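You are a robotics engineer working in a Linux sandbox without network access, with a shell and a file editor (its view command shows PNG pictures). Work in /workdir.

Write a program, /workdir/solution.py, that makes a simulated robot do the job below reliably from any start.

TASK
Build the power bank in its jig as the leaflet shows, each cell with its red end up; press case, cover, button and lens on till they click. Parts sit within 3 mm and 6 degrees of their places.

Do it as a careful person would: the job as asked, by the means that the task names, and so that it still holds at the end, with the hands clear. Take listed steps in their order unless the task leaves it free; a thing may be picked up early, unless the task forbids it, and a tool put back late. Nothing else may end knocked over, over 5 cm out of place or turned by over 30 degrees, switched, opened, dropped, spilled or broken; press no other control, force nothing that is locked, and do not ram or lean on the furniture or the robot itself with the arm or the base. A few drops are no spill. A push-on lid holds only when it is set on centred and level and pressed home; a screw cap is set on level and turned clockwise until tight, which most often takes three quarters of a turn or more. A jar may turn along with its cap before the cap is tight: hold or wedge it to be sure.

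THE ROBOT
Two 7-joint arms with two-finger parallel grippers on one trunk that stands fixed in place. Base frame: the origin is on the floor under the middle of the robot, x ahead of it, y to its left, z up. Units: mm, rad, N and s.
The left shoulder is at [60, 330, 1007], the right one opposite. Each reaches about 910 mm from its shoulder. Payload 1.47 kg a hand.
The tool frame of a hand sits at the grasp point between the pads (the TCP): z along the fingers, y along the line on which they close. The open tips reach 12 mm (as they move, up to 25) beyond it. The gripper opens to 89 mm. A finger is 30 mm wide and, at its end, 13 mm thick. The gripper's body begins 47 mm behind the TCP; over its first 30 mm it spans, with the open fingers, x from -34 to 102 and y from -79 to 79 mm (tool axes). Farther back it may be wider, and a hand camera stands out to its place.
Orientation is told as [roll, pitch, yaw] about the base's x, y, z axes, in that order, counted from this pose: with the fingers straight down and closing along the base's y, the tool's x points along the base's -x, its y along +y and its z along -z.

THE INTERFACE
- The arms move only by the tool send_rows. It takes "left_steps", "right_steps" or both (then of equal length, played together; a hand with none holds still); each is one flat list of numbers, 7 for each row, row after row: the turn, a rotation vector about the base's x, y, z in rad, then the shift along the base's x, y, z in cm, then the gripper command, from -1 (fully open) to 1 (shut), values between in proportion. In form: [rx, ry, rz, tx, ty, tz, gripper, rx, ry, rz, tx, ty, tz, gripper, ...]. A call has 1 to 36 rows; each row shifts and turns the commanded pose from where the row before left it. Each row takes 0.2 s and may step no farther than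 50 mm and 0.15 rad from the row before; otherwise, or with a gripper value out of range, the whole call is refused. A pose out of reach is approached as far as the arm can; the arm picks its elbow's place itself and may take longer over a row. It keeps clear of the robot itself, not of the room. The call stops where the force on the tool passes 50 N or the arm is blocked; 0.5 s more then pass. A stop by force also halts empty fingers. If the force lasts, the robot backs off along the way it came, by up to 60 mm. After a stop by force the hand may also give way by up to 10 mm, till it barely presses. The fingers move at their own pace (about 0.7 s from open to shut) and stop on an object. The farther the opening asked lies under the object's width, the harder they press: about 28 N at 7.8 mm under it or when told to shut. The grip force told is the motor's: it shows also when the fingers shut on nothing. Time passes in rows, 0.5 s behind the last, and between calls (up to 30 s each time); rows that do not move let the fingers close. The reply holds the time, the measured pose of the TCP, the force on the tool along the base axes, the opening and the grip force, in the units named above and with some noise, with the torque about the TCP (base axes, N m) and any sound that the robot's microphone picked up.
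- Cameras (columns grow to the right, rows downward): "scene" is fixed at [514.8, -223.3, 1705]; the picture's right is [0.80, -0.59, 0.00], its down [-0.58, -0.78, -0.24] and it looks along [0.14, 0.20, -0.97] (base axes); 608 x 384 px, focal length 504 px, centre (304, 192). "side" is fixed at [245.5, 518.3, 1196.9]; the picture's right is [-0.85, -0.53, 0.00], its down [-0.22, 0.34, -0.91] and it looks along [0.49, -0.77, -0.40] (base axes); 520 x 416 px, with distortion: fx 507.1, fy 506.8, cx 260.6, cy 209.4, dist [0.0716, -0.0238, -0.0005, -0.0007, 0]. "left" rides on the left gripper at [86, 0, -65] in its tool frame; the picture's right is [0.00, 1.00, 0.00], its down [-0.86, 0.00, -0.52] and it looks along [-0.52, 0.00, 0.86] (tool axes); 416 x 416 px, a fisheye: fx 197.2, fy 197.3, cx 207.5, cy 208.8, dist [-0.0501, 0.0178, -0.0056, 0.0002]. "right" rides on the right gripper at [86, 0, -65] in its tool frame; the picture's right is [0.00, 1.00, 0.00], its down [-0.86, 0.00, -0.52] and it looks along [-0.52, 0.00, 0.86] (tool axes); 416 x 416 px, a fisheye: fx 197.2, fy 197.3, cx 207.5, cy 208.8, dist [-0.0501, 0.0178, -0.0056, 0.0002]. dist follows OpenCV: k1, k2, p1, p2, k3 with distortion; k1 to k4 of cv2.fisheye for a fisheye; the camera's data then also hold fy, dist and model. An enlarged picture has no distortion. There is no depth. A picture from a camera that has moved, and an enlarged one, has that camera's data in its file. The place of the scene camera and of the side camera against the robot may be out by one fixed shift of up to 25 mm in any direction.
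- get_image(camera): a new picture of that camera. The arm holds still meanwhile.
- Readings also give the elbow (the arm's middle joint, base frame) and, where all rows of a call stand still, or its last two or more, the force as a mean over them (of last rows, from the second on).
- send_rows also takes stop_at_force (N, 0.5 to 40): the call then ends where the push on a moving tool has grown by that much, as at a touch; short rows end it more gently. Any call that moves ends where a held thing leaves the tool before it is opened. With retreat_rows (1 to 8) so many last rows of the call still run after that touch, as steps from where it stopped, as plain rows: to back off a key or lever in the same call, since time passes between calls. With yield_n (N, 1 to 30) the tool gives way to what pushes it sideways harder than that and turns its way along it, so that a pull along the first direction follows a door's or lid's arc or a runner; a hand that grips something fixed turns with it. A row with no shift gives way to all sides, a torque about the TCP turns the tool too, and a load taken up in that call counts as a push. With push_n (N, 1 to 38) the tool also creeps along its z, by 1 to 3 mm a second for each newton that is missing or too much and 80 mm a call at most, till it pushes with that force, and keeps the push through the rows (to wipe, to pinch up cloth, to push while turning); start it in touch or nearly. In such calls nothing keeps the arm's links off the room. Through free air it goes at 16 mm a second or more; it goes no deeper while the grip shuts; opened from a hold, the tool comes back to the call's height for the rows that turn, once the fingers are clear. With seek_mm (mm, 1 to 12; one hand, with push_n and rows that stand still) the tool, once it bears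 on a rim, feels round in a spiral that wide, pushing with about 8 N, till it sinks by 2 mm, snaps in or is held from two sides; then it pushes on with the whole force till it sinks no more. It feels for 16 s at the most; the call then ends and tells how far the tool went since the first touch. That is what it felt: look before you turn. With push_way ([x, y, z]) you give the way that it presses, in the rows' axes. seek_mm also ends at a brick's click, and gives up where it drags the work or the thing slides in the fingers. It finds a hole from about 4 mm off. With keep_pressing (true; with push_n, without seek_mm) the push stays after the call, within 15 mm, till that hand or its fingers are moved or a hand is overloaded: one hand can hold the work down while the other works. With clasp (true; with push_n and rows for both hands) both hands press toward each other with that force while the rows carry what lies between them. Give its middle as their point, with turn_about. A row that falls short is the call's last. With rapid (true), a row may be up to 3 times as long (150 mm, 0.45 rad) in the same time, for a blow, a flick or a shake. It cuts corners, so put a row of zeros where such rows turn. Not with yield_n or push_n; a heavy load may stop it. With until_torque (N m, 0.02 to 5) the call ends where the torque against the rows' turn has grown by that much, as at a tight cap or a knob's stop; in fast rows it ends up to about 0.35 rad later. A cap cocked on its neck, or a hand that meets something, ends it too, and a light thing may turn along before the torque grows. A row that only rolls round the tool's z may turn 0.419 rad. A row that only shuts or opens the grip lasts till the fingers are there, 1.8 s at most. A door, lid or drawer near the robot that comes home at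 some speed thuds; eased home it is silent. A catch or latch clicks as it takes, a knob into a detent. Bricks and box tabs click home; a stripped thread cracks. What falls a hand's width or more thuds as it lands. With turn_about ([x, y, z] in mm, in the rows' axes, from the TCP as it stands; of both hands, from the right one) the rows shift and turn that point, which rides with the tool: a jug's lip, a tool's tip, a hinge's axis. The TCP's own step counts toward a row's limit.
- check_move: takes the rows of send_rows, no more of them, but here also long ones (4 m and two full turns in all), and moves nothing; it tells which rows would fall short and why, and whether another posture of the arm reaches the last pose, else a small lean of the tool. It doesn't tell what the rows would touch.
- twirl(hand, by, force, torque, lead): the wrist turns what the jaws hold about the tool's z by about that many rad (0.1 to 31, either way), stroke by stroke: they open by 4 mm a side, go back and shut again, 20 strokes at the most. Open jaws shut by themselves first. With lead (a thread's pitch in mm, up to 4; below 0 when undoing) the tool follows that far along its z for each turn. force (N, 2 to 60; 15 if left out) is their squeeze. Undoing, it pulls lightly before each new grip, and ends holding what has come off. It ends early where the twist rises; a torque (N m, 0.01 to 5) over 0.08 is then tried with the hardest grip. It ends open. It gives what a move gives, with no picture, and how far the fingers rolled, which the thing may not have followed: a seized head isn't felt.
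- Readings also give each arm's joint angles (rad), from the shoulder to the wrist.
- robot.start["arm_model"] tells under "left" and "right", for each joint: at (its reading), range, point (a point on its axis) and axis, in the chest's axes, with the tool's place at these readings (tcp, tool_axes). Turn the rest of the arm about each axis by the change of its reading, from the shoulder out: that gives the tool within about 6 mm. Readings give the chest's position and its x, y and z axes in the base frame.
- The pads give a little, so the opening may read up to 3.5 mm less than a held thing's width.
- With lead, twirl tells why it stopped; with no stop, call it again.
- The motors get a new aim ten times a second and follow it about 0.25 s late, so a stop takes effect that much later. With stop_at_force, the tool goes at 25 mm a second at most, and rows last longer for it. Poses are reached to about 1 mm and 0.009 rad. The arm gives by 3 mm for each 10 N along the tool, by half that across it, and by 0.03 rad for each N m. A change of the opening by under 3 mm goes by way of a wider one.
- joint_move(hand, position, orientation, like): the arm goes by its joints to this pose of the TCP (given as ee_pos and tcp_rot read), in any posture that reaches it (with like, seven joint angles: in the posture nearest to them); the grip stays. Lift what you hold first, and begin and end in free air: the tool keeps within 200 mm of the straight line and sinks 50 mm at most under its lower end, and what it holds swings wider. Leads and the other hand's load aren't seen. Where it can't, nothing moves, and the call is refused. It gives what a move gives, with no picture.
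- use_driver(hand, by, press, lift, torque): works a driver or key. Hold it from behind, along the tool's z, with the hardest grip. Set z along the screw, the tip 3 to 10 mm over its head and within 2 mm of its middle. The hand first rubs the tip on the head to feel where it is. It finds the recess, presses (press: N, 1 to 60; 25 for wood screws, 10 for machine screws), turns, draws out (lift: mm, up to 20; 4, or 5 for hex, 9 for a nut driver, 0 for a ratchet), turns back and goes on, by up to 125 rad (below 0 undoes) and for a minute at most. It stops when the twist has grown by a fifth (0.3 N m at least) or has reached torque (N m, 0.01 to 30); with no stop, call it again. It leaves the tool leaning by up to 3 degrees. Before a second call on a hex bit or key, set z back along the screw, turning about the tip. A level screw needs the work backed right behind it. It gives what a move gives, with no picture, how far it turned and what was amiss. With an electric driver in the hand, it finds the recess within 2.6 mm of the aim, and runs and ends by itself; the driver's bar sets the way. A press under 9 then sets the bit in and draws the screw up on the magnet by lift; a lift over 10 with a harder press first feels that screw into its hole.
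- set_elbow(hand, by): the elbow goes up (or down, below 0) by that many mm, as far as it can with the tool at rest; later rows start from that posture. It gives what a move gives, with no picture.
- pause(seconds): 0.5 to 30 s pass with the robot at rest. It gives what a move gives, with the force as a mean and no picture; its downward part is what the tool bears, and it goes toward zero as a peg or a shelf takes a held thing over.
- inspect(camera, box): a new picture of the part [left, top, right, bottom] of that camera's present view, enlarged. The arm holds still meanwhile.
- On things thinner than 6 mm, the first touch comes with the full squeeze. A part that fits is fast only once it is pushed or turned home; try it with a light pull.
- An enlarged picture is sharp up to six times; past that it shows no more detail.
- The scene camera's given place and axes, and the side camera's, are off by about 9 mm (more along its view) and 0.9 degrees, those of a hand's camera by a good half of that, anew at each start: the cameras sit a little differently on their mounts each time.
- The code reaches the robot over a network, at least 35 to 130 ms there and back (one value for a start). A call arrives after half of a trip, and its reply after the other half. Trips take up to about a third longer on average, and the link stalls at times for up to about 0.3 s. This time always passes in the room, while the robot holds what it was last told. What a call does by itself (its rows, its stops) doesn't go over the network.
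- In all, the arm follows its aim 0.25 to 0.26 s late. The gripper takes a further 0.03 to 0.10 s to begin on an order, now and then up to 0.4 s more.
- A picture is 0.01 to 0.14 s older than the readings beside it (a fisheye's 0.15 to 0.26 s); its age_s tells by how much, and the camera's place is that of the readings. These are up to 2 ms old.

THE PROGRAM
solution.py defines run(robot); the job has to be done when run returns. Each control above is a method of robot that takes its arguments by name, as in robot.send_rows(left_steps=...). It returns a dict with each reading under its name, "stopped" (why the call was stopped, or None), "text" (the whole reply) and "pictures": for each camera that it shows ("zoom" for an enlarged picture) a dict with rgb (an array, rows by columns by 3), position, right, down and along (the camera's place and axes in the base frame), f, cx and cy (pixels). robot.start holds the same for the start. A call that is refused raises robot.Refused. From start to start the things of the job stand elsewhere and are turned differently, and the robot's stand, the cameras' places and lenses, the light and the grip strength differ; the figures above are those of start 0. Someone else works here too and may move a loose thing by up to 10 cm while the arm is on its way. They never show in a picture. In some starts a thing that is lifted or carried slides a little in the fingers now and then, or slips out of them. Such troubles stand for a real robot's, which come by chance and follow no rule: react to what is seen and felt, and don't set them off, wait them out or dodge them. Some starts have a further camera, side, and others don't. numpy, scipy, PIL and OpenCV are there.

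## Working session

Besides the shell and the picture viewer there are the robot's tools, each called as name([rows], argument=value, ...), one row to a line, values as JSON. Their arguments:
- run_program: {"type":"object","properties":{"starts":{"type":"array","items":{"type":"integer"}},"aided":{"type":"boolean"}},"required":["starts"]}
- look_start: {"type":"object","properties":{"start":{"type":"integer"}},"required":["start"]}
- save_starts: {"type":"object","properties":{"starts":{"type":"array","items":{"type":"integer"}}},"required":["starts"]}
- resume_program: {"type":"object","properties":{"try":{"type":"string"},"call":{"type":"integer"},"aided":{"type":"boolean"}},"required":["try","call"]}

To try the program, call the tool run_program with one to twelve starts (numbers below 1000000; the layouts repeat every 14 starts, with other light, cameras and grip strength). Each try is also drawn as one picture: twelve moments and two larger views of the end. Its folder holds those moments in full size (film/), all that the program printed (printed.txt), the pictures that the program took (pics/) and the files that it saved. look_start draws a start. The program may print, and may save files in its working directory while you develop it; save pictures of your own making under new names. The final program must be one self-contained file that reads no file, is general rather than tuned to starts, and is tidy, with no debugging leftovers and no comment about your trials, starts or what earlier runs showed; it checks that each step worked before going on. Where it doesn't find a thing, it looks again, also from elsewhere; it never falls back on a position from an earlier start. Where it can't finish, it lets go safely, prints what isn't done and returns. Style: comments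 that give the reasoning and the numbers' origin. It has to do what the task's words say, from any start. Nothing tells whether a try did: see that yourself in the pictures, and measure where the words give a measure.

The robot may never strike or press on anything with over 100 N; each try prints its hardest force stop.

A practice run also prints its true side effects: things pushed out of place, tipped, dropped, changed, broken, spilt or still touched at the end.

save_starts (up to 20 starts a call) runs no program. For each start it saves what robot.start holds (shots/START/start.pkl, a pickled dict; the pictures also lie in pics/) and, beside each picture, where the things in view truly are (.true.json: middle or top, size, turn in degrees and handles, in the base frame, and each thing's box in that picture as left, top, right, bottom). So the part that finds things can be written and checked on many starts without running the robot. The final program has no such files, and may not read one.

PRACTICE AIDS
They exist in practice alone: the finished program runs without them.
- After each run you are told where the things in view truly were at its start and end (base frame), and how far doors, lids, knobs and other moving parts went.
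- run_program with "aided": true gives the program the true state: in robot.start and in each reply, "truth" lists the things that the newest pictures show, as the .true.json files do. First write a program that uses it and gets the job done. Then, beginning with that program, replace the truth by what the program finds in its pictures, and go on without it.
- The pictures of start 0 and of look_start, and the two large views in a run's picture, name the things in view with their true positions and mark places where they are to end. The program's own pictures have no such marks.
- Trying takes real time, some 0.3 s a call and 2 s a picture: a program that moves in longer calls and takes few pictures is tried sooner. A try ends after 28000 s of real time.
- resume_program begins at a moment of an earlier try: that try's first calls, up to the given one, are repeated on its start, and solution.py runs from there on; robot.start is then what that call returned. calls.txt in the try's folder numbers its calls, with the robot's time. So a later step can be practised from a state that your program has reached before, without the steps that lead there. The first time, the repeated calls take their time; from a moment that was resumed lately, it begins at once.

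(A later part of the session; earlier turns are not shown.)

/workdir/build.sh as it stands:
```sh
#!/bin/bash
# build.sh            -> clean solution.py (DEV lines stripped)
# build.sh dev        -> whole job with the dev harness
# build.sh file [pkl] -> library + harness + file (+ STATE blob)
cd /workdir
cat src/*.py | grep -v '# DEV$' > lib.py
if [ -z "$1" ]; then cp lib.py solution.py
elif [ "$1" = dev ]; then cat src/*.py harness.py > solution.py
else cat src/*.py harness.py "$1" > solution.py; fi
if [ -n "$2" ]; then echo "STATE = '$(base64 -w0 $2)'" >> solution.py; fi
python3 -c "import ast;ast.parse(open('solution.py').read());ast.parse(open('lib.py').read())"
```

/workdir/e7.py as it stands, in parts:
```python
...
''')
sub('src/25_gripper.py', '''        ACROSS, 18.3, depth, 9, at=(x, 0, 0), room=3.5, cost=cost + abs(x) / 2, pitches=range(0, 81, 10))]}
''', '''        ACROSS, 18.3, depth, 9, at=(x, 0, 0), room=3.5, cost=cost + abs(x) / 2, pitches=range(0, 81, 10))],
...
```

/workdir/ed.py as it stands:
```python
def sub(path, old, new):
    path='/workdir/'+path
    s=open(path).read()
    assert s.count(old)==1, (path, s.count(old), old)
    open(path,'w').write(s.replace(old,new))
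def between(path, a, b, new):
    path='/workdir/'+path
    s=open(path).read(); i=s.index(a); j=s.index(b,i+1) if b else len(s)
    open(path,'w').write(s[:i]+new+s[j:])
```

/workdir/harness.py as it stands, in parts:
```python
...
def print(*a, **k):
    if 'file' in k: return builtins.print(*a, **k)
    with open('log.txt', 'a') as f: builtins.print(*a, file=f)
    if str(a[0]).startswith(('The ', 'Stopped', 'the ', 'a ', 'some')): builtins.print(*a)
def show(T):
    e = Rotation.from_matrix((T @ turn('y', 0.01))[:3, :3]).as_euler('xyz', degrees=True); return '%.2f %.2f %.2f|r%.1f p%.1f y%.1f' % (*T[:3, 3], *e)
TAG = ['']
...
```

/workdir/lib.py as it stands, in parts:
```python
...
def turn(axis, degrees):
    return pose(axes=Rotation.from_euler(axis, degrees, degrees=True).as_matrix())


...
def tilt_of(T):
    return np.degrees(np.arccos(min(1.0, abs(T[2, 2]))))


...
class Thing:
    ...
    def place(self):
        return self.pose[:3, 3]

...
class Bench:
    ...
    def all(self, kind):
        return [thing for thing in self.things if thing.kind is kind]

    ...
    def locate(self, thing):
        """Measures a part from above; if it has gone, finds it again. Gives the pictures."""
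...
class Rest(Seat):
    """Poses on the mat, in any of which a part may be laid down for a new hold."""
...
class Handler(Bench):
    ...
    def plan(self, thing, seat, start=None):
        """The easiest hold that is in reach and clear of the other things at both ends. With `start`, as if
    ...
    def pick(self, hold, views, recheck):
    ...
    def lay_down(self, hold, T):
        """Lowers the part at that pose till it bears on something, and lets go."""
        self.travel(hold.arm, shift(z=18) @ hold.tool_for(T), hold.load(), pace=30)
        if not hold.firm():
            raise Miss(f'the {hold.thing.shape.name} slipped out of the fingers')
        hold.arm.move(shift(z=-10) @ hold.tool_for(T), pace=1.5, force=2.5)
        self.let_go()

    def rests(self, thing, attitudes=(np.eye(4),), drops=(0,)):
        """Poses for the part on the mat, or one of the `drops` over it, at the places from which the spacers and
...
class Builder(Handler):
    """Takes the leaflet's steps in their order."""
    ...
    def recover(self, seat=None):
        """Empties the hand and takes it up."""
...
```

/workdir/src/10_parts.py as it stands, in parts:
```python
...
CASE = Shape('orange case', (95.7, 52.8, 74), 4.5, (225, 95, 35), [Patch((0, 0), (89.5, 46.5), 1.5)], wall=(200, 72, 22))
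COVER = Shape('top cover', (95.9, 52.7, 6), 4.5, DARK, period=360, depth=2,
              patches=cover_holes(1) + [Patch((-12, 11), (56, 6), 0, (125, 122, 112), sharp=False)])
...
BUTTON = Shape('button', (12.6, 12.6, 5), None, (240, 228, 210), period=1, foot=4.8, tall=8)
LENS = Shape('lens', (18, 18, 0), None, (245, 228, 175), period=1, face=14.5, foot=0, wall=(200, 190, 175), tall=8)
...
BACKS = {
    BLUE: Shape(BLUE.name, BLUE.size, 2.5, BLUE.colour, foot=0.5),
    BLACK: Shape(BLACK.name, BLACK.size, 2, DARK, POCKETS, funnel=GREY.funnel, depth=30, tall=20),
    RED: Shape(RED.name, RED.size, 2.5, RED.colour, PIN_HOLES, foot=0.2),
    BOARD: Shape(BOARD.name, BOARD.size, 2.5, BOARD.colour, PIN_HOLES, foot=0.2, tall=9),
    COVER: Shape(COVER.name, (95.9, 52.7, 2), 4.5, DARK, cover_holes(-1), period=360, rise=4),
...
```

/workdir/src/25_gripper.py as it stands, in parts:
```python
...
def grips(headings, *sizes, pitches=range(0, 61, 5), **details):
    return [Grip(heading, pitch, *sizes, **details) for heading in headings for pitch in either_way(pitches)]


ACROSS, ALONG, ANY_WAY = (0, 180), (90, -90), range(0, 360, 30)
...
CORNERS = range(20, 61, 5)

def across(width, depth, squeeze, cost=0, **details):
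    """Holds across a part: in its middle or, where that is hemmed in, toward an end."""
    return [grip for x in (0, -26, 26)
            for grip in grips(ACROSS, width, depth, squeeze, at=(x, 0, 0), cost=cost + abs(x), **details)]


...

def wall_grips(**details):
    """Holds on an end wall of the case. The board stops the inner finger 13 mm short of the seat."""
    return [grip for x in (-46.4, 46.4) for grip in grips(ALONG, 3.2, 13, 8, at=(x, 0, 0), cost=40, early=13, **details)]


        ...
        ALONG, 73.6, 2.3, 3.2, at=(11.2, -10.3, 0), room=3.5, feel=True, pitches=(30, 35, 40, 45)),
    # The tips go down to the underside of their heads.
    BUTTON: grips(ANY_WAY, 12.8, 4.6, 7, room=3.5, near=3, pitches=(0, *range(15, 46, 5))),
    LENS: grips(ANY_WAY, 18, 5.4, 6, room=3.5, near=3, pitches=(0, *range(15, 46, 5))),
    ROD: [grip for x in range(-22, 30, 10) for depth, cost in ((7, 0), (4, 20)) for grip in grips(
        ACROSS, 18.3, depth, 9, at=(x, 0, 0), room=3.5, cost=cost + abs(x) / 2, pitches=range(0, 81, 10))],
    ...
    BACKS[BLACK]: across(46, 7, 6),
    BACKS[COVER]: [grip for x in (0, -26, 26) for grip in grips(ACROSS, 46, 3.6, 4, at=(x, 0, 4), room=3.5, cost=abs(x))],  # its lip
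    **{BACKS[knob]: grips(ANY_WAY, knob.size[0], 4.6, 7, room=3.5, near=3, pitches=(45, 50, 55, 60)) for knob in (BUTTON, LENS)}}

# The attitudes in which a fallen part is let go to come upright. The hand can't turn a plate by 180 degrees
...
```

View /tmp/a.png

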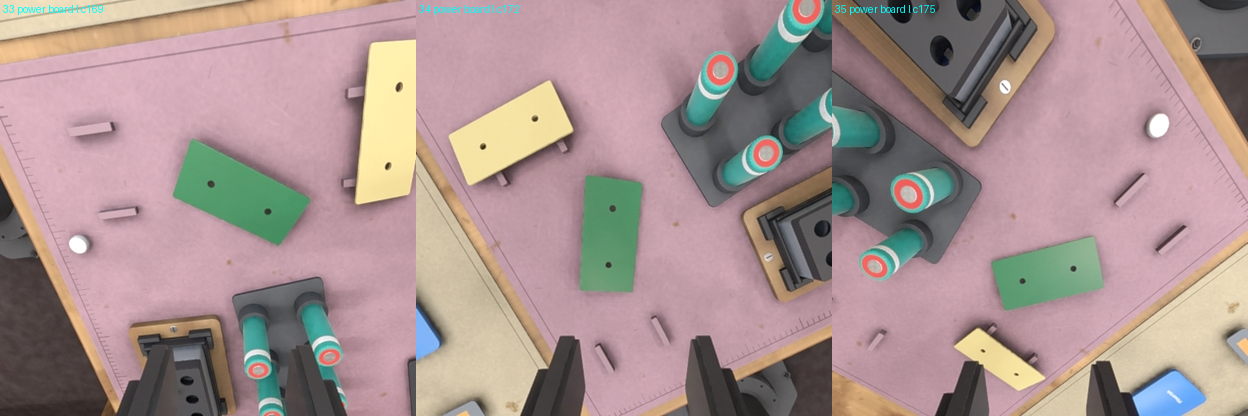

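```bash
cd /workdir && python3 - <<'EOF'
from ed import *
sub('src/25_gripper.py', '''    BUTTON: grips(ANY_WAY, 12.8, 4.6, 7, room=3.5, near=3, pitches=(0, *range(15, 46, 5))),
    LENS: grips(ANY_WAY, 18, 5.4, 6, room=3.5, near=3, pitches=(0, *range(15, 46, 5))),
''', '''    BUTTON: knob_grips(12.8, 4.6),
    LENS: knob_grips(18, 5.4),
''')
sub('src/25_gripper.py', '''    # The tips go down to the underside of their heads.
''', '')
sub('src/25_gripper.py', '''    **{BACKS[knob]: grips(ANY_WAY, knob.size[0], 4.6, 7, room=3.5, near=3, pitches=(45, 50, 55, 60)) for knob in (BUTTON, LENS)}}
''', '''    BACKS[BUTTON]: knob_grips(12.8, 4.6),
    BACKS[LENS]: knob_grips(18, 4.6)}
''')
sub('src/25_gripper.py', '''def wall_grips(''', '''def knob_grips(width, depth):
    """Holds on the head of the button or the lens; the tips go down to its underside."""
    return grips(ANY_WAY, width, depth, 6.5, room=3.5, near=3, pitches=(0, *range(15, 61, 5)))


def wall_grips(''')
sub('src/25_gripper.py', '''    BACKS[COVER]: [grip for x in (0, -26, 26) for grip in grips(ACROSS, 46, 3.6, 4, at=(x, 0, 4), room=3.5, cost=abs(x))],  # its lip
''', '''    BACKS[COVER]: across(46, 3.6, 4, z=4, room=3.5, pitches=CORNERS),  # by its lip
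''')
sub('src/25_gripper.py', '''def across(width, depth, squeeze, cost=0, **details):''', '''def across(width, depth, squeeze, cost=0, z=0, **details):''')
sub('src/25_gripper.py', '''at=(x, 0, 0), cost=cost + abs(x), **details)]''', '''at=(x, 0, z), cost=cost + abs(x), **details)]''')
EOF
cat > d16.py <<'EOF'
def flip(self, th):
    kind = th.kind
    att = [turn('x', 90), turn('x', -90)] if kind is CASE else [turn(ax, a) for ax in 'xy' for a in (115, -115)]
    for k in range(3):
        views = self.locate(th)
        goal = Rest(self.rests(th, att, (0,) if kind is CASE else (0, 20, 40)), self.mat)
        hold = self.plan(th, goal); last = bool(hold)
        if not hold:
            goal = Rest([T for T in self.rests(th) if self.plan(th, goal, T)], self.mat)
            hold = self.plan(th, goal)
        if not hold: print('FLIP no hold', len(goal.poses)); return
        print('  FLIP plan', last, hold.arm.side, 'w', hold.grip.width, 'depth', hold.grip.depth, 'pitch', hold.grip.pitch, 'at', hold.grip.at, 'tilt %.0f %.0f' % (tilt_of(hold.start @ hold.grip.pose), tilt_of(hold.goal @ hold.grip.pose)), show(hold.start), '->', show(hold.goal))
        self.pick(hold, views, False)
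        self.lay_down(hold, hold.goal)
        if last: return
_install = Builder.install
def _inst(self, seat):
    plans = [(0, 10, 11, 13), (14, 15, 16, 17), (13, 15, 17), (11, 14, 16)]
    if not hasattr(self, 'flips'): self.flips = plans[int(self.things[0].place[0] * 1000) % 4]; print('flips', self.flips)
    if len(self.built) in self.flips:
        TAG[0] = 'flip'
        try: flip(self, self.all(seat.shape)[0])
        except Miss as m: print('FLIP miss', m); self.recover()
    return _install(self, seat)
Builder.install = _inst
EOF
./build.sh d16.py && python3 flake.py | grep -v 'unused local'
```

```text
unused globals {'run'}
unused methods ['misses', 'correlate', 'look', 'scores', 'spectrum']
unused attrs {'pitch'}
unknown attrs set()
long lines [(445, 134), (1103, 132), (1402, 131)]
```

run_program(starts=[34,35,36,37,38,39])

```text
start 34: the program ran to its end; ended at 1024 s after 460 calls; force stops 0; side effects: none; picture: runs/033_start34/film.png
truly, at the start (base frame, mm): blue contact plate middle [594.0, 61.0, 744.0], turned -86.0 degrees; grey cell spacer middle [569.0, -294.0, 748.0], turned -69.0 degrees; round cell middle [709.0, -55.0, 773.0], turned -83.0 degrees; round cell middle [715.0, -104.0, 773.0], turned -83.0 degrees; round cell middle [721.0, -154.0, 773.0], turned -83.0 degrees; round cell middle [726.0, -204.0, 773.0], turned -83.0 degrees; round cell middle [661.0, -60.0, 773.0], turned -83.0 degrees; round cell middle [667.0, -110.0, 773.0], turned -83.0 degrees; round cell middle [673.0, -160.0, 773.0], turned -83.0 degrees; round cell middle [679.0, -209.0, 773.0], turned -83.0 degrees; black cell spacer middle [669.0, 50.0, 747.0], turned -95.0 degrees; red contact plate middle [666.0, -301.0,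 745.0], turned -87.0 degrees; insulating plate middle [760.0, 70.0, 744.0], turned -92.0 degrees; power board middle [853.0, 1.0, 746.0], turned -90.0 degrees; orange case middle [776.0, -300.0, 774.0], turned -89.0 degrees; top cover middle [837.0, -173.0, 740.0], turned -78.0 degrees
truly, at the end (base frame, mm): blue contact plate middle [592.0, -118.0, 750.0], turned -90.0 degrees; grey cell spacer middle [592.0, -118.0, 761.0], turned -90.0 degrees; round cell middle [582.0, -150.0, 783.0], turned -76.0 degrees; round cell middle [581.0, -129.0, 783.0], turned -89.0 degrees; round cell middle [582.0, -107.0, 783.0], turned -77.0 degrees; round cell middle [582.0, -86.0, 783.0], turned -88.0 degrees; round cell middle [603.0, -150.0, 783.0], turned -89.0 degrees; round cell middle [603.0, -129.0, 783.0], turned -89.0 degrees; round cell middle [603.0, -107.0, 783.0], turned -89.0 degrees; round cell middle [603.0, -86.0, 783.0], turned -77.0 degrees; black cell spacer middle [593.0, -118.0, 815.0], turned -90.0 degrees; red contact plate middle [593.0, -118.0, 817.0], turned -90.0 degrees; insulating plate middle [592.0, -118.0, 819.0], turned -90.0 degrees; power board middle [533.0, -242.0, 742.0], turned -147.0 degrees; orange case middle [776.0, -300.0, 774.0], turned -89.0 degrees; top cover middle [837.0, -173.0, 740.0], turned -78.0 degrees
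Traceback (most recent call last):
  File "solution.py", line 1661, in run
    builder.steps()
    ~~~~~~~~~~~~~^^
  File "solution.py", line 1774, in _st
    _steps(self)
    ~~~~~~^^^^^^
  File "solution.py", line 1639, in steps
    self.install(Seat(shape, pins @ shift(z=height), 10.8 - height, pins[2, 3]))
    ~~~~~~~~~~~~^^^^^^^^^^^^^^^^^^^^^^^^^^^^^^^^^^^^^^^^^^^^^^^^^^^^^^^^^^^^^^^^
  File "solution.py", line 1799, in _inst
    return _install(self, seat)
  File "solution.py", line 1515, in install
    views = self.locate(thing) if thing.shape is not CELL or thing.astray or missed else []
            ~~~~~~~~~~~^^^^^^^
  File "solution.py", line 1141, in locate
    raise Failure(f'the {thing.kind.name} was not found')
<run_path>.Failure: the power board was not found
Stopped: the power board was not found. Not done: power board, orange case, top cover, button, lens.

start 35: the program ran to its end; ended at 1711 s after 659 calls; force stops 0; side effects: none; picture: runs/033_start35/film.png
truly, at the start (base frame, mm): blue contact plate middle [559.0, 66.0, 744.0], turned -94.0 degrees; grey cell spacer middle [574.0, -299.0, 748.0], turned -104.0 degrees; round cell middle [713.0, -26.0, 773.0], turned -77.0 degrees; round cell middle [724.0, -75.0, 773.0], turned -77.0 degrees; round cell middle [735.0, -124.0, 773.0], turned -77.0 degrees; round cell middle [746.0, -173.0, 773.0], turned -77.0 degrees; round cell middle [666.0, -37.0, 773.0], turned -77.0 degrees; round cell middle [677.0, -86.0, 773.0], turned -77.0 degrees; round cell middle [688.0, -134.0, 773.0], turned -77.0 degrees; round cell middle [700.0, -183.0, 773.0], turned -77.0 degrees; black cell spacer middle [660.0, 67.0, 747.0], turned -90.0 degrees; red contact plate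 middle [657.0, -276.0, 745.0], turned -80.0 degrees; insulating plate middle [746.0, 71.0, 745.0], turned -87.0 degrees; power board middle [817.0, -54.0, 749.0], turned -103.0 degrees; orange case middle [762.0, -296.0, 774.0], turned -83.0 degrees; top cover middle [842.0, -218.0, 740.0], turned -84.0 degrees
truly, at the end (base frame, mm): blue contact plate middle [593.0, -119.0, 750.0], turned -91.0 degrees; grey cell spacer middle [592.0, -118.0, 761.0], turned -90.0 degrees; round cell middle [582.0, -150.0, 783.0], turned -71.0 degrees; round cell middle [582.0, -128.0, 783.0], turned -80.0 degrees; round cell middle [581.0, -107.0, 783.0], turned -79.0 degrees; round cell middle [582.0, -85.0, 783.0], turned -71.0 degrees; round cell middle [603.0, -150.0, 783.0], turned -70.0 degrees; round cell middle [603.0, -129.0, 783.0], turned -78.0 degrees; round cell middle [603.0, -107.0, 783.0], turned -74.0 degrees; round cell middle [603.0, -86.0, 783.0], turned -73.0 degrees; black cell spacer middle [593.0, -118.0, 815.0], turned 90.0 degrees; red contact plate middle [592.0, -118.0, 817.0], turned -90.0 degrees; insulating plate middle [593.0, -118.0, 819.0], turned -90.0 degrees; power board middle [551.0, -254.0, 742.0], turned -160.0 degrees; orange case middle [762.0, -296.0, 774.0], turned -83.0 degrees; top cover middle [842.0, -218.0, 740.0], turned -84.0 degrees
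the red contact plate is not where it was seen; trying again
Traceback (most recent call last):
  File "solution.py", line 1661, in run
    builder.steps()
    ~~~~~~~~~~~~~^^
  File "solution.py", line 1774, in _st
    _steps(self)
    ~~~~~~^^^^^^
  File "solution.py", line 1639, in steps
    self.install(Seat(shape, pins @ shift(z=height), 10.8 - height, pins[2, 3]))
    ~~~~~~~~~~~~^^^^^^^^^^^^^^^^^^^^^^^^^^^^^^^^^^^^^^^^^^^^^^^^^^^^^^^^^^^^^^^^
  File "solution.py", line 1799, in _inst
    return _install(self, seat)
  File "solution.py", line 1515, in install
    views = self.locate(thing) if thing.shape is not CELL or thing.astray or missed else []
            ~~~~~~~~~~~^^^^^^^
  File "solution.py", line 1141, in locate
    raise Failure(f'the {thing.kind.name} was not found')
<run_path>.Failure: the power board was not found
Stopped: the power board was not found. Not done: power board, orange case, top cover, button, lens.

start 36: the program ran to its end; ended at 275 s after 103 calls; force stops 0; side effects: none; picture: runs/033_start36/film.png
truly, at the start (base frame, mm): blue contact plate middle [565.0, 61.0, 745.0], turned -92.0 degrees; grey cell spacer middle [586.0, -291.0, 748.0], turned -82.0 degrees; round cell middle [700.0, -59.0, 773.0], turned -81.0 degrees; round cell middle [708.0, -109.0, 773.0], turned -81.0 degrees; round cell middle [716.0, -158.0, 773.0], turned -81.0 degrees; round cell middle [723.0, -208.0, 773.0], turned -81.0 degrees; round cell middle [652.0, -67.0, 773.0], turned -81.0 degrees; round cell middle [660.0, -116.0, 773.0], turned -81.0 degrees; round cell middle [668.0, -166.0, 773.0], turned -81.0 degrees; round cell middle [676.0, -215.0, 773.0], turned -81.0 degrees; black cell spacer middle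 [650.0, 33.0, 747.0], turned -95.0 degrees; red contact plate middle [675.0, -301.0, 744.0], turned -90.0 degrees; insulating plate middle [774.0, 57.0, 742.0], turned -101.0 degrees; power board middle [786.0, -59.0, 742.0], turned -90.0 degrees; orange case middle [755.0, -303.0, 774.0], turned -90.0 degrees; top cover middle [800.0, -168.0, 740.0], turned -90.0 degrees
truly, at the end (base frame, mm): blue contact plate middle [559.0, 61.0, 744.0], turned 87.0 degrees; grey cell spacer middle [586.0, -291.0, 748.0], turned -82.0 degrees; round cell middle [700.0, -59.0, 773.0], turned -81.0 degrees; round cell middle [708.0, -109.0, 773.0], turned -81.0 degrees; round cell middle [716.0, -158.0, 773.0], turned -81.0 degrees; round cell middle [723.0, -208.0, 773.0], turned -81.0 degrees; round cell middle [652.0, -67.0, 773.0], turned -81.0 degrees; round cell middle [660.0, -116.0, 773.0], turned -81.0 degrees; round cell middle [668.0, -166.0, 773.0], turned -81.0 degrees; round cell middle [676.0, -215.0, 773.0], turned -81.0 degrees; black cell spacer middle [650.0, 33.0, 747.0], turned -95.0 degrees; red contact plate middle [675.0, -301.0, 744.0], turned -90.0 degrees; insulating plate middle [774.0, 57.0, 742.0], turned -101.0 degrees; power board middle [786.0, -59.0, 742.0], turned -90.0 degrees; orange case middle [755.0, -303.0, 774.0], turned -90.0 degrees; top cover middle [800.0, -168.0, 740.0], turned -90.0 degrees
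Traceback (most recent call last):
  File "solution.py", line 1661, in run
    builder.steps()
    ~~~~~~~~~~~~~^^
  File "solution.py", line 1774, in _st
    _steps(self)
    ~~~~~~^^^^^^
  File "solution.py", line 1635, in steps
    self.install(Seat(BLUE, self.upright(jig.pose, 13.2), 8.2, rim))
    ~~~~~~~~~~~~^^^^^^^^^^^^^^^^^^^^^^^^^^^^^^^^^^^^^^^^^^^^^^^^^^^^
  File "solution.py", line 1799, in _inst
    return _install(self, seat)
  File "solution.py", line 1519, in install
    there = seat.holds(thing) or self.bring(thing, seat, views, not missed or gap(seen_at, thing.pose) > 2)
                                 ~~~~~~~~~~^^^^^^^^^^^^^^^^^^^^^^^^^^^^^^^^^^^^^^^^^^^^^^^^^^^^^^^^^^^^^^^^
  File "solution.py", line 1551, in bring
    raise Failure(f'no hand gets at the {thing.kind.name}')
<run_path>.Failure: no hand gets at the blue contact plate
Stopped: no hand gets at the blue contact plate. Not done: blue contact plate, grey cell spacer, cell, black cell spacer, red contact plate, insulating plate, power board, orange case, top cover, button, lens.

start 37: the program ran to its end; ended at 1752 s after 710 calls; force stops 0; side effects: none; picture: runs/033_start37/film.png
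truly, at the start (base frame, mm): blue contact plate middle [578.0, 59.0, 745.0], turned -108.0 degrees; grey cell spacer middle [592.0, -304.0, 748.0], turned -88.0 degrees; round cell middle [737.0, -44.0, 773.0], turned -94.0 degrees; round cell middle [733.0, -94.0, 773.0], turned -94.0 degrees; round cell middle [730.0, -143.0, 773.0], turned -94.0 degrees; round cell middle [726.0, -193.0, 773.0], turned -94.0 degrees; round cell middle [689.0, -40.0, 773.0], turned -94.0 degrees; round cell middle [686.0, -90.0, 773.0], turned -94.0 degrees; round cell middle [682.0, -140.0, 773.0], turned -94.0 degrees; round cell middle [678.0, -190.0, 773.0], turned -94.0 degrees; black cell spacer middle [668.0, 54.0, 747.0], turned -88.0 degrees; red contact plate middle [675.0, -301.0, 744.0], turned -91.0 degrees; insulating plate middle [744.0, 72.0, 745.0], turned -89.0 degrees; power board middle [808.0, -60.0, 749.0], turned -74.0 degrees; orange case middle [747.0, -296.0, 774.0], turned -82.0 degrees; top cover middle [841.0, -198.0, 740.0], turned -95.0 degrees
truly, at the end (base frame, mm): blue contact plate middle [593.0, -118.0, 750.0], turned -90.0 degrees; grey cell spacer middle [593.0, -118.0, 761.0], turned -90.0 degrees; round cell middle [582.0, -150.0, 783.0], turned -96.0 degrees; round cell middle [582.0, -129.0, 783.0], turned -96.0 degrees; round cell middle [582.0, -107.0, 783.0], turned -93.0 degrees; round cell middle [603.0, -150.0, 783.0], turned -92.0 degrees; round cell middle [582.0, -86.0, 783.0], turned -93.0 degrees; round cell middle [603.0, -129.0, 783.0], turned -96.0 degrees; round cell middle [603.0, -107.0, 783.0], turned -96.0 degrees; round cell middle [603.0, -86.0, 783.0], turned -96.0 degrees; black cell spacer middle [593.0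, -118.0, 815.0], turned -90.0 degrees; red contact plate middle [593.0, -118.0, 817.0], turned -90.0 degrees; insulating plate middle [593.0, -118.0, 819.0], turned -90.0 degrees; power board middle [593.0, -118.0, 825.0], turned -90.0 degrees; orange case middle [592.0, -118.0, 794.0], turned -90.0 degrees; top cover middle [592.0, -118.0, 831.0], turned -90.0 degrees
the black cell spacer is not where it was seen; trying again
the left arm stopped in row 8 (left hand): the held thing left the tool; the commanded pose is now the measured one; trying again
The power bank is built.

start 38: the program ran to its end; ended at 2452 s after 820 calls; force stops 0; side effects: none; picture: runs/033_start38/film.png
truly, at the start (base frame, mm): blue contact plate middle [564.0, 64.0, 745.0], turned -104.0 degrees; grey cell spacer middle [579.0, -292.0, 748.0], turned -81.0 degrees; round cell middle [713.0, -49.0, 773.0], turned -82.0 degrees; round cell middle [720.0, -99.0, 773.0], turned -82.0 degrees; round cell middle [727.0, -148.0, 773.0], turned -82.0 degrees; round cell middle [734.0, -198.0, 773.0], turned -82.0 degrees; round cell middle [666.0, -56.0, 773.0], turned -82.0 degrees; round cell middle [673.0, -106.0, 773.0], turned -82.0 degrees; round cell middle [680.0, -155.0, 773.0], turned -82.0 degrees; round cell middle [687.0, -205.0, 773.0], turned -82.0 degrees; black cell spacer middle [656.0, 61.0, 747.0], turned -81.0 degrees; red contact plate middle [658.0, -299.0, 745.0], turned -89.0 degrees; insulating plate middle [748.0, 63.0, 745.0], turned -95.0 degrees; power board middle [819.0, 40.0, 742.0], turned -80.0 degrees; orange case middle [761.0, -293.0, 774.0], turned -90.0 degrees; top cover middle [830.0, -136.0, 740.0], turned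 -99.0 degrees
truly, at the end (base frame, mm): blue contact plate middle [592.0, -118.0, 750.0], turned -90.0 degrees; grey cell spacer middle [593.0, -118.0, 761.0], turned -90.0 degrees; round cell middle [582.0, -150.0, 783.0], turned -78.0 degrees; round cell middle [582.0, -129.0, 783.0], turned -80.0 degrees; round cell middle [582.0, -108.0, 783.0], turned -85.0 degrees; round cell middle [582.0, -86.0, 783.0], turned -87.0 degrees; round cell middle [604.0, -151.0, 783.0], turned -78.0 degrees; round cell middle [603.0, -129.0, 783.0], turned -78.0 degrees; round cell middle [603.0, -108.0, 783.0], turned -86.0 degrees; round cell middle [603.0, -86.0, 783.0], turned -79.0 degrees; black cell spacer middle [592.0, -118.0, 815.0], turned -90.0 degrees; red contact plate middle [592.0, -118.0, 817.0], turned -90.0 degrees; insulating plate middle [592.0, -118.0, 819.0], turned -90.0 degrees; power board middle [658.0, 55.0, 740.0], turned -32.0 degrees; orange case middle [761.0, -293.0, 774.0], turned -90.0 degrees; top cover middle [830.0, -136.0, 740.0], turned -99.0 degrees
the black cell spacer is not where it was seen; trying again
a finger landed before it got round the power board; trying again
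the fingers did not get the power board; trying again
a finger landed before it got round the power board; trying again
the fingers did not get the power board; trying again
a finger landed before it got round the power board; trying again
a finger landed before it got round the power board; trying again
a finger landed before it got round the power board; trying again
a finger landed before it got round the power board; trying again
the fingers did not get the power board; trying again
the power board slipped out of the fingers; trying again
the fingers did not get the power board; trying again
a finger landed before it got round the power board; trying again
a finger landed before it got round the power board; trying again
the fingers did not get the power board; trying again
Traceback (most recent call last):
  File "solution.py", line 1661, in run
    builder.steps()
    ~~~~~~~~~~~~~^^
  File "solution.py", line 1774, in _st
    _steps(self)
    ~~~~~~^^^^^^
  File "solution.py", line 1639, in steps
    self.install(Seat(shape, pins @ shift(z=height), 10.8 - height, pins[2, 3]))
    ~~~~~~~~~~~~^^^^^^^^^^^^^^^^^^^^^^^^^^^^^^^^^^^^^^^^^^^^^^^^^^^^^^^^^^^^^^^^
  File "solution.py", line 1799, in _inst
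    return _install(self, seat)
  File "solution.py", line 1526, in install
    raise Failure(f'the {seat.shape.name} could not be put in')
<run_path>.Failure: the power board could not be put in
Stopped: the power board could not be put in. Not done: power board, orange case, top cover, button, lens.

start 39: the program ran to its end; ended at 1545 s after 686 calls; force stops 0; side effects: none; picture: runs/033_start39/film.png
truly, at the start (base frame, mm): blue contact plate middle [564.0, 63.0, 745.0], turned -76.0 degrees; grey cell spacer middle [565.0, -305.0, 748.0], turned -89.0 degrees; round cell middle [701.0, -32.0, 773.0], turned -78.0 degrees; round cell middle [711.0, -81.0, 773.0], turned -78.0 degrees; round cell middle [722.0, -130.0, 773.0], turned -78.0 degrees; round cell middle [733.0, -179.0, 773.0], turned -78.0 degrees; round cell middle [654.0, -42.0, 773.0], turned -78.0 degrees; round cell middle [665.0, -91.0, 773.0], turned -78.0 degrees; round cell middle [675.0, -140.0, 773.0], turned -78.0 degrees; round cell middle [686.0, -189.0, 773.0], turned -78.0 degrees; black cell spacer middle [679.0, 54.0, 747.0], turned -94.0 degrees; red contact plate middle [681.0, -280.0, 743.0], turned -85.0 degrees; insulating plate middle [764.0, 68.0, 744.0], turned -85.0 degrees; power board middle [798.0, -53.0, 747.0], turned -88.0 degrees; orange case middle [755.0, -303.0, 774.0], turned -90.0 degrees; top cover middle [838.0, -243.0, 740.0], turned -85.0 degrees
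truly, at the end (base frame, mm): blue contact plate middle [592.0, -118.0, 750.0], turned -90.0 degrees; grey cell spacer middle [593.0, -118.0, 761.0], turned -90.0 degrees; round cell middle [582.0, -151.0, 783.0], turned -79.0 degrees; round cell middle [582.0, -129.0, 783.0], turned -79.0 degrees; round cell middle [582.0, -108.0, 783.0], turned -79.0 degrees; round cell middle [582.0, -86.0, 783.0], turned -78.0 degrees; round cell middle [603.0, -151.0, 783.0], turned -79.0 degrees; round cell middle [603.0, -129.0, 783.0], turned -79.0 degrees; round cell middle [603.0, -108.0, 783.0], turned -79.0 degrees; round cell middle [603.0, -86.0, 783.0], turned -79.0 degrees; black cell spacer middle [592.0, -119.0, 815.0], turned -90.0 degrees; red contact plate middle [592.0, -119.0, 817.0], turned -90.0 degrees; insulating plate middle [592.0, -119.0, 819.0], turned -89.0 degrees; power board middle [592.0, -119.0, 825.0], turned -89.0 degrees; orange case middle [592.0, -118.0, 794.0], turned -90.0 degrees; top cover middle [592.0, -118.0, 831.0], turned -90.0 degrees
The power bank is built.
```

```bash
cd /workdir; cat > lg.sh <<'EOF'
#!/bin/bash
# lg.sh run start : the log's lines around flips, misses and searches
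f=$(ls -d /workdir/runs/$(printf %03d $1)_start$2 | head -1)/log.txt
grep -E 'flips|drops|FLIP|examine|rod |trying|Stopped|plan Rest|flatten|^== (0|1[0-7]) ' $f | cut -c1-${3:-170}
EOF
chmod +x lg.sh; for s in 34 35 36 37 39; do echo "--- $s"; ./lg.sh 33 $s; done
```

```text
--- 34
drops {}
flips (13, 15, 17)
== 0 blue contact plate  call 65 t 144 view 19
  flatten: touch [-0.27 -0.88  0.39] [0.8 0.2 1.8] stroke 18.084269117283092
  flatten: end [ 2.37 -0.99  4.39] [4.3 1.  4.2]
== 10 black cell spacer  call 282 t 494 view 55
== 11 red contact plate  call 308 t 536 view 59
== 12 insulating plate  call 332 t 576 view 63
  FLIP plan True right w 35 depth 5.2 pitch 60 at [-22.5 -10.    7.5] tilt 60 55 853.17 0.97 741.82|r-0.1 p-4.7 y-89.5 -> 554.57 -268.60 799.82|r-115.0 p-0.0 y-150.0
== 13 power board  call 374 t 657 view 69
  examine front 0.62 0.37 533.30 -242.04 738.55|r-1.1 p-0.1 y-147.3 views [69, 70, 71]
  examine FALLEN 0.60 0.37 533.30 -242.04 738.52|r1.0 p0.1 y32.7 views [69, 70, 71]
  examine front 0.32 0.17 549.78 -231.38 737.66|r2.7 p0.2 y-147.0 views [69, 70, 71]
  examine FALLEN 0.58 0.37 533.31 -242.03 738.54|r1.1 p0.2 y32.7 views [69, 70, 71]
  examine FALLEN 0.49 0.00 592.49 -118.12 820.66|r0.0 p0.0 y90.0 views [72, 73, 74]
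  examine front 0.32 0.00 592.49 -118.12 823.16|r0.0 p0.0 y-90.0 views [72, 73, 74]
  examine FALLEN 0.49 0.00 592.49 -117.31 822.28|r0.0 p0.0 y90.0 views [72, 73, 74]
  examine FALLEN 0.26 0.00 650.60 -147.41 837.33|r-16.6 p-15.8 y102.2 views [72, 73, 74]
  examine FALLEN 0.40 0.00 705.57 -210.87 734.16|r8.2 p16.5 y8.3 views [77, 78, 79]
  examine FALLEN 0.33 0.00 683.40 -189.33 746.43|r-7.9 p-5.5 y96.7 views [77, 78, 79]
  examine FALLEN 0.34 0.00 717.23 -186.16 745.71|r0.0 p-11.0 y97.5 views [77, 78, 79]
  examine front 0.26 0.00 717.57 -186.84 743.78|r0.0 p11.0 y-82.5 views [77, 78, 79]
  examine FALLEN 0.37 0.00 829.05 -166.91 734.16|r16.0 p-1.1 y101.3 views [81, 82, 83]
  examine FALLEN 0.34 0.00 828.45 -173.41 743.08|r24.1 p-5.0 y102.8 views [81, 82, 83]
  examine FALLEN 0.32 0.00 819.50 -168.95 783.43|r-16.0 p-11.0 y105.0 views [81, 82, 83]
  examine front 0.26 0.00 824.27 -165.93 762.49|r17.9 p-26.3 y-83.2 views [81, 82, 83]
  examine FALLEN 0.38 0.00 687.78 -54.83 736.61|r0.0 p16.5 y7.5 views [85, 86, 87]
  examine FALLEN 0.32 0.00 705.31 -74.89 741.66|r0.0 p5.5 y97.5 views [85, 86, 87]
  examine FALLEN 0.29 0.00 690.02 -118.26 838.56|r0.0 p-11.0 y97.5 views [85, 86, 87]
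  examine FALLEN 0.31 0.00 669.91 -77.67 744.88|r-8.0 p11.0 y97.5 views [85, 86, 87]
  examine FALLEN 0.42 0.01 590.21 -118.70 824.02|r2.6 p1.6 y88.2 views [89, 90, 91]
  examine front 0.27 0.01 590.19 -118.70 824.02|r-2.6 p-1.6 y-91.7 views [89, 90, 91]
  examine FALLEN 0.25 0.00 592.80 -75.51 741.13|r-7.9 p5.6 y0.8 views [89, 90, 91]
Stopped: the power board was not found. Not done: power board, orange case, top cover, button, lens.
--- 35
drops {}
flips (0, 10, 11, 13)
  FLIP plan True left w 45 depth 1.6 pitch 55 at [0. 0. 0.] tilt 57 60 558.70 66.41 746.00|r-14.9 p-0.8 y86.4 -> 559.09 40.58 817.16|r-180.0 p65.0 y-90.0
FLIP miss a finger landed before it got round the blue contact plate
== 0 blue contact plate  call 78 t 164 view 21
  flatten: touch [-0.89 -0.03 -0.76] [-0.3  0.8 -0.3] stroke 15.34936816567922
  flatten: end [-7.5   1.17 -0.86] [-0.2  1.   0.6]
  FLIP plan True left w 46 depth 7 pitch 55 at [0. 0. 0.] tilt 55 60 659.87 66.91 748.76|r0.0 p-0.1 y89.9 -> 600.92 -299.43 821.47|r180.0 p-65.0 y180.0
== 10 black cell spacer  call 315 t 541 view 59
  examine front 0.70 0.46 569.87 -304.31 751.73|r6.8 p-0.1 y-0.7 views [59, 60, 61]
  examine FALLEN 0.74 0.80 569.73 -306.69 755.57|r21.9 p-0.0 y-0.7 views [59, 60, 61]
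  examine front 0.74 0.48 569.48 -304.06 751.60|r6.5 p-0.3 y-0.5 views [62, 63, 64]
  examine FALLEN 0.75 0.84 569.64 -306.50 755.46|r21.9 p0.1 y-0.7 views [62, 63, 64]
  plan Rest right cost 81 w 46 depth 7 pitch 55 at [-26.   0.   0.] tilt 58 569.64 -306.50 755.46|r21.9 p0.1 y-0.7 -> 564.29 -282.99 797.66|r180.0 p65.0 y120.0
  examine front 0.75 0.91 583.23 -312.13 748.29|r-0.1 p0.1 y120.3 views [65, 66, 67]
  examine front 0.73 0.93 583.05 -312.15 748.19|r-0.1 p0.0 y120.3 views [68, 69, 70]
  FLIP plan False right w 86 depth 4.0 pitch 20 at [0. 0. 0.] tilt 20 20 656.60 -276.05 745.39|r0.0 p0.1 y99.8 -> 573.78 -299.43 739.20|r0.0 p0.0 y90.0
  examine front 0.89 1.00 573.82 -299.18 738.45|r-0.2 p0.2 y90.0 views [76, 77, 78]
  examine front 0.90 1.00 573.71 -299.14 738.59|r0.0 p0.2 y90.0 views [79, 80, 81]
  FLIP plan True right w 43 depth 1.6 pitch 55 at [0. 0. 0.] tilt 55 60 573.71 -299.14 738.59|r0.0 p0.2 y90.0 -> 587.03 -322.37 816.48|r180.0 p65.0 y-60.0
== 11 red contact plate  call 435 t 984 view 83
  examine FALLEN 0.79 1.00 572.37 -296.51 738.33|r0.1 p0.2 y117.5 views [83, 84, 85]
  examine FALLEN 0.83 1.00 572.49 -296.62 738.41|r0.3 p0.2 y117.5 views [86, 87, 88]
  plan Rest right cost 116 w 42.9 depth 1.6 pitch 55 at [-26.   0.   0.] tilt 55 572.49 -296.62 738.41|r0.3 p0.2 y117.5 -> 587.03 -322.37 796.48|r180.0 p65.0 y-60.0
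  examine front 0.83 1.00 567.21 -297.81 738.08|r0.5 p0.3 y121.7 views [89, 90, 91]
  examine front 0.86 1.00 567.32 -297.76 738.38|r0.2 p0.1 y121.7 views [92, 93, 94]
the red contact plate is not where it was seen; trying again
  examine front 0.86 1.00 594.12 -282.81 737.83|r-0.2 p0.0 y121.3 views [96, 97, 98]
  examine front 0.88 1.00 593.96 -282.84 738.37|r0.2 p0.1 y121.3 views [99, 100, 101]
== 12 insulating plate  call 530 t 1287 view 105
  FLIP plan True right w 35 depth 5.2 pitch 60 at [-22.5 -10.    7.5] tilt 61 55 816.59 -54.69 745.54|r0.7 p0.4 y-103.3 -> 558.84 -273.54 800.26|r-115.0 p-0.0 y-150.0
== 13 power board  call 573 t 1364 view 111
  examine FALLEN 0.65 0.41 550.70 -253.85 737.97|r-0.5 p-0.4 y20.4 views [111, 112, 113]
  examine front 0.66 0.41 550.70 -253.85 737.98|r0.5 p0.4 y-159.6 views [111, 112, 113]
  examine front 0.34 0.18 572.84 -245.58 738.16|r0.6 p-0.4 y-159.6 views [111, 112, 113]
  examine FALLEN 0.23 0.15 538.22 -281.15 741.06|r-3.9 p5.5 y111.0 views [111, 112, 113]
  examine FALLEN 0.50 0.00 592.39 -117.88 821.10|r0.0 p0.0 y90.0 views [114, 115, 116]
  examine front 0.33 0.00 592.39 -117.88 821.10|r0.0 p0.0 y-90.0 views [114, 115, 116]
  examine FALLEN 0.50 0.00 592.39 -117.08 822.72|r0.0 p0.0 y90.0 views [114, 115, 116]
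  examine FALLEN 0.20 0.00 592.39 -161.88 737.10|r-8.0 p0.0 y-0.0 views [114, 115, 116]
  examine FALLEN 0.40 0.00 691.59 -27.06 736.68|r0.0 p11.0 y15.0 views [118, 119, 120]
  examine FALLEN 0.32 0.00 711.68 -47.11 744.10|r0.0 p5.5 y105.0 views [118, 119, 120]
  examine FALLEN 0.33 0.00 675.49 -54.20 747.69|r-16.3 p10.6 y101.9 views [118, 119, 120]
  examine front 0.29 0.00 691.75 -27.63 734.60|r0.0 p-11.0 y-165.0 views [118, 119, 120]
  examine FALLEN 0.40 0.00 726.73 -181.43 737.06|r0.0 p16.5 y15.0 views [121, 122, 123]
  examine FALLEN 0.34 0.00 736.14 -157.06 743.77|r-8.0 p-11.0 y105.0 views [121, 122, 123]
  examine FALLEN 0.33 0.00 701.68 -163.52 745.99|r-7.1 p-5.5 y100.2 views [121, 122, 123]
  examine front 0.26 0.00 735.75 -155.60 744.41|r0.0 p5.5 y-75.0 views [121, 122, 123]
  examine FALLEN 0.35 0.00 833.22 -210.62 738.97|r16.3 p10.6 y93.1 views [126, 127, 128]
  examine FALLEN 0.35 0.00 836.07 -225.72 737.20|r16.0 p0.0 y97.5 views [126, 127, 128]
  examine FALLEN 0.30 0.00 827.26 -230.24 779.08|r-16.5 p5.7 y95.0 views [126, 127, 128]
  examine front 0.26 0.00 831.70 -211.52 765.20|r16.0 p0.0 y-82.5 views [126, 127, 128]
  examine FALLEN 0.45 0.00 590.96 -119.57 822.26|r2.7 p2.3 y89.0 views [131, 132, 133]
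  examine front 0.30 0.01 591.39 -118.81 824.23|r2.4 p0.9 y88.0 views [131, 132, 133]
  examine FALLEN 0.25 0.00 592.75 -75.63 739.60|r8.0 p5.5 y0.8 views [131, 132, 133]
  examine FALLEN 0.20 0.00 570.75 -97.63 739.60|r8.0 p5.5 y90.8 views [131, 132, 133]
Stopped: the power board was not found. Not done: power board, orange case, top cover, button, lens.
--- 36
drops {}
flips (0, 10, 11, 13)
  FLIP plan True left w 45 depth 4.0 pitch 55 at [0. 0. 0.] tilt 55 60 564.74 61.15 745.40|r0.0 p0.1 y88.0 -> 563.90 88.35 816.92|r-180.0 p-65.0 y-90.0
== 0 blue contact plate  call 82 t 176 view 21
  examine FALLEN 0.86 1.00 559.27 61.27 744.72|r-14.9 p-0.9 y86.5 views [21, 22, 23]
  examine FALLEN 0.85 1.00 559.32 61.31 744.73|r-14.9 p-0.6 y86.5 views [24, 25, 26]
Stopped: no hand gets at the blue contact plate. Not done: blue contact plate, grey cell spacer, cell, black cell spacer, red contact plate, insulating plate, power board
--- 37
drops {}
flips (13, 15, 17)
== 0 blue contact plate  call 77 t 172 view 23
== 10 black cell spacer  call 285 t 500 view 58
the black cell spacer is not where it was seen; trying again
  examine front 0.71 0.85 613.88 72.67 748.86|r-1.6 p0.3 y93.8 views [61, 62, 63]
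  examine front 0.78 0.96 613.92 72.68 749.48|r-0.3 p0.2 y93.7 views [64, 65, 66]
== 11 red contact plate  call 335 t 641 view 70
== 12 insulating plate  call 359 t 684 view 74
  FLIP plan False right w 35 depth 5.2 pitch 5 at [-22.5 -10.    7.5] tilt 18 5 808.51 -60.32 745.14|r12.3 p-3.1 y-74.4 -> 668.52 53.52 739.12|r0.0 p0.0 y-60.0
  examine front 0.77 0.72 668.70 54.01 739.17|r1.3 p0.3 y-59.8 views [80, 81, 82]
  examine FALLEN 0.75 0.73 668.70 54.02 739.17|r-1.3 p-0.2 y120.2 views [80, 81, 82]
  examine front 0.77 0.94 668.59 54.02 738.80|r0.5 p0.4 y-59.9 views [83, 84, 85]
  examine FALLEN 0.74 0.94 668.59 54.02 738.80|r-0.5 p-0.4 y120.1 views [83, 84, 85]
  FLIP plan True left w 35 depth 5.2 pitch 60 at [-22.5 -10.    7.5] tilt 61 55 668.59 54.02 738.80|r0.5 p0.4 y-59.9 -> 653.58 27.63 800.17|r-115.0 p-0.0 y-30.0
== 13 power board  call 434 t 924 view 87
  examine FALLEN 0.71 0.76 638.20 9.55 738.98|r0.4 p-0.3 y144.8 views [87, 88, 89]
  examine front 0.74 0.63 638.17 9.53 738.83|r-0.8 p0.3 y-35.2 views [87, 88, 89]
  examine front 0.77 0.94 637.87 9.42 739.49|r0.6 p-0.2 y-35.2 views [90, 91, 92]
the left arm stopped in row 8 (left hand): the held thing left the tool; the commanded pose is now the measured one; trying again
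  examine front 0.74 0.77 612.41 1.09 742.87|r10.0 p0.0 y-30.0 views [94, 95, 96]
  examine FALLEN 0.70 0.77 612.41 1.09 742.87|r-10.0 p-0.0 y150.0 views [94, 95, 96]
  examine front 0.78 0.96 612.42 0.94 743.31|r10.2 p0.1 y-30.3 views [97, 98, 99]
== 14 orange case  call 502 t 1149 view 103
  FLIP plan False right w 73.6 depth 2.3 pitch 30 at [ 11.2 -10.3   0. ] tilt 30 30 841.35 -197.99 743.38|r-0.0 p0.2 y-94.7 -> 592.06 -304.55 743.52|r0.0 p0.0 y-90.0
  examine front 0.80 0.90 592.80 -302.59 743.35|r1.7 p-0.6 y-90.3 views [109, 110, 111]
  examine FALLEN 0.72 0.72 592.77 -302.70 743.39|r1.7 p-0.6 y-90.3 views [109, 110, 111]
  examine front 0.82 0.96 592.76 -302.57 743.53|r0.3 p-0.4 y-90.2 views [112, 113, 114]
  FLIP plan True right w 53 depth 2.3 pitch 55 at [0. 0. 0.] tilt 55 60 592.76 -302.57 743.53|r0.3 p-0.4 y-90.2 -> 578.21 -328.54 820.98|r-180.0 p-65.0 y60.0
== 15 top cover  call 574 t 1370 view 116
  examine FALLEN 0.87 0.69 594.13 -296.57 739.41|r1.2 p-0.1 y59.2 views [116, 117, 118]
  examine front 0.73 0.57 594.16 -296.72 739.46|r1.8 p-0.4 y59.3 views [116, 117, 118]
  examine FALLEN 0.90 0.81 594.30 -296.40 740.06|r0.8 p0.1 y59.3 views [119, 120, 121]
  examine front 0.75 0.64 594.40 -296.54 740.17|r1.7 p-0.1 y59.3 views [119, 120, 121]
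  plan Rest right cost 81 w 46 depth 3.6 pitch 55 at [-26.   0.   4.] tilt 55 594.30 -296.40 740.06|r0.8 p0.1 y59.3 -> 576.40 -331.68 802.67|r-180.0 p65.0 y-120.0
  examine front 0.78 0.80 595.74 -304.90 743.50|r0.2 p-0.9 y-125.0 views [122, 123, 124]
  examine FALLEN 0.68 0.59 595.75 -305.00 743.50|r0.0 p-0.8 y-125.1 views [122, 123, 124]
  examine front 0.79 0.85 595.93 -304.95 742.86|r0.2 p-0.1 y-125.1 views [125, 126, 127]
  examine FALLEN 0.68 0.64 595.90 -304.96 742.78|r0.5 p-0.1 y-125.1 views [125, 126, 127]
== 16 button  call 640 t 1613 view 131
FLIP no hold 0
== 17 lens  call 675 t 1666 view 137
--- 39
drops {}
flips (14, 15, 16, 17)
== 0 blue contact plate  call 80 t 172 view 23
== 10 black cell spacer  call 287 t 484 view 58
== 11 red contact plate  call 313 t 530 view 62
== 12 insulating plate  call 336 t 570 view 66
== 13 power board  call 361 t 611 view 70
  FLIP plan True right w 3.2 depth 13 pitch 50 at [-46.4   0.    0. ] tilt 50 40 754.71 -303.45 811.35|r0.0 p0.0 y89.9 -> 596.86 -324.22 763.91|r90.0 p0.0 y60.0
== 14 orange case  call 401 t 683 view 76
  examine FALLEN 0.64 0.79 561.36 -304.88 787.25|r1.8 p-0.2 y57.7 views [76, 77, 78]
  examine FALLEN 0.70 0.82 561.33 -305.56 789.29|r0.1 p0.8 y57.7 views [79, 80, 81]
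  plan Rest right cost 70 w 3.2 depth 13 pitch -30 at [-46.4   0.    0. ] tilt 60 561.33 -305.56 789.29|r0.1 p0.8 y57.7 -> 587.68 -318.92 774.51|r90.0 p0.0 y60.0
  examine front 0.73 0.99 563.74 -306.16 811.30|r0.3 p0.0 y59.8 views [82, 83, 84]
  examine front 0.81 1.00 563.72 -305.97 811.41|r-0.1 p0.3 y59.9 views [85, 86, 87]
  FLIP plan False right w 73.6 depth 2.3 pitch 30 at [ 11.2 -10.3   0. ] tilt 30 30 837.99 -242.53 743.58|r0.0 p0.1 y-85.0 -> 564.82 -305.72 743.51|r0.0 p0.0 y-90.0
  examine front 0.80 0.84 565.96 -304.64 743.80|r0.8 p-1.0 y-90.1 views [97, 98, 99]
  examine FALLEN 0.73 0.66 565.96 -304.77 744.15|r0.6 p-1.2 y-90.1 views [97, 98, 99]
  examine front 0.81 0.80 565.97 -304.72 744.13|r0.9 p-1.0 y-90.1 views [100, 101, 102]
  examine FALLEN 0.73 0.61 566.01 -304.86 744.28|r0.4 p-1.0 y-90.2 views [100, 101, 102]
  FLIP plan True right w 53 depth 2.3 pitch 55 at [0. 0. 0.] tilt 54 60 565.97 -304.72 744.13|r0.9 p-1.0 y-90.1 -> 578.67 -329.71 820.96|r180.0 p-65.0 y120.0
== 15 top cover  call 543 t 1133 view 104
  examine FALLEN 0.86 0.75 567.03 -294.87 740.79|r0.0 p0.2 y117.8 views [104, 105, 106]
  examine front 0.71 0.59 567.07 -294.87 740.80|r0.3 p0.1 y117.8 views [104, 105, 106]
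  examine FALLEN 0.86 0.80 567.02 -294.79 740.36|r0.2 p0.6 y117.8 views [107, 108, 109]
  examine front 0.72 0.60 567.20 -295.04 740.43|r0.7 p-0.1 y117.8 views [107, 108, 109]
  plan Rest right cost 81 w 46 depth 3.6 pitch 55 at [-26.   0.   4.] tilt 54 567.02 -294.79 740.36|r0.2 p0.6 y117.8 -> 770.58 -330.55 802.66|r180.0 p65.0 y-60.0
  examine front 0.76 0.74 751.20 -298.49 742.96|r-0.9 p-0.3 y-60.2 views [110, 111, 112]
  examine FALLEN 0.68 0.56 751.27 -298.49 743.20|r-1.5 p-0.4 y-60.2 views [110, 111, 112]
  examine front 0.80 0.84 751.30 -298.81 743.16|r0.2 p-0.2 y-60.0 views [113, 114, 115]
  examine FALLEN 0.72 0.66 751.44 -298.64 743.11|r-0.6 p-0.5 y-60.2 views [113, 114, 115]
FLIP no hold 0
== 16 button  call 616 t 1372 view 120
FLIP no hold 0
== 17 lens  call 650 t 1458 view 126
```

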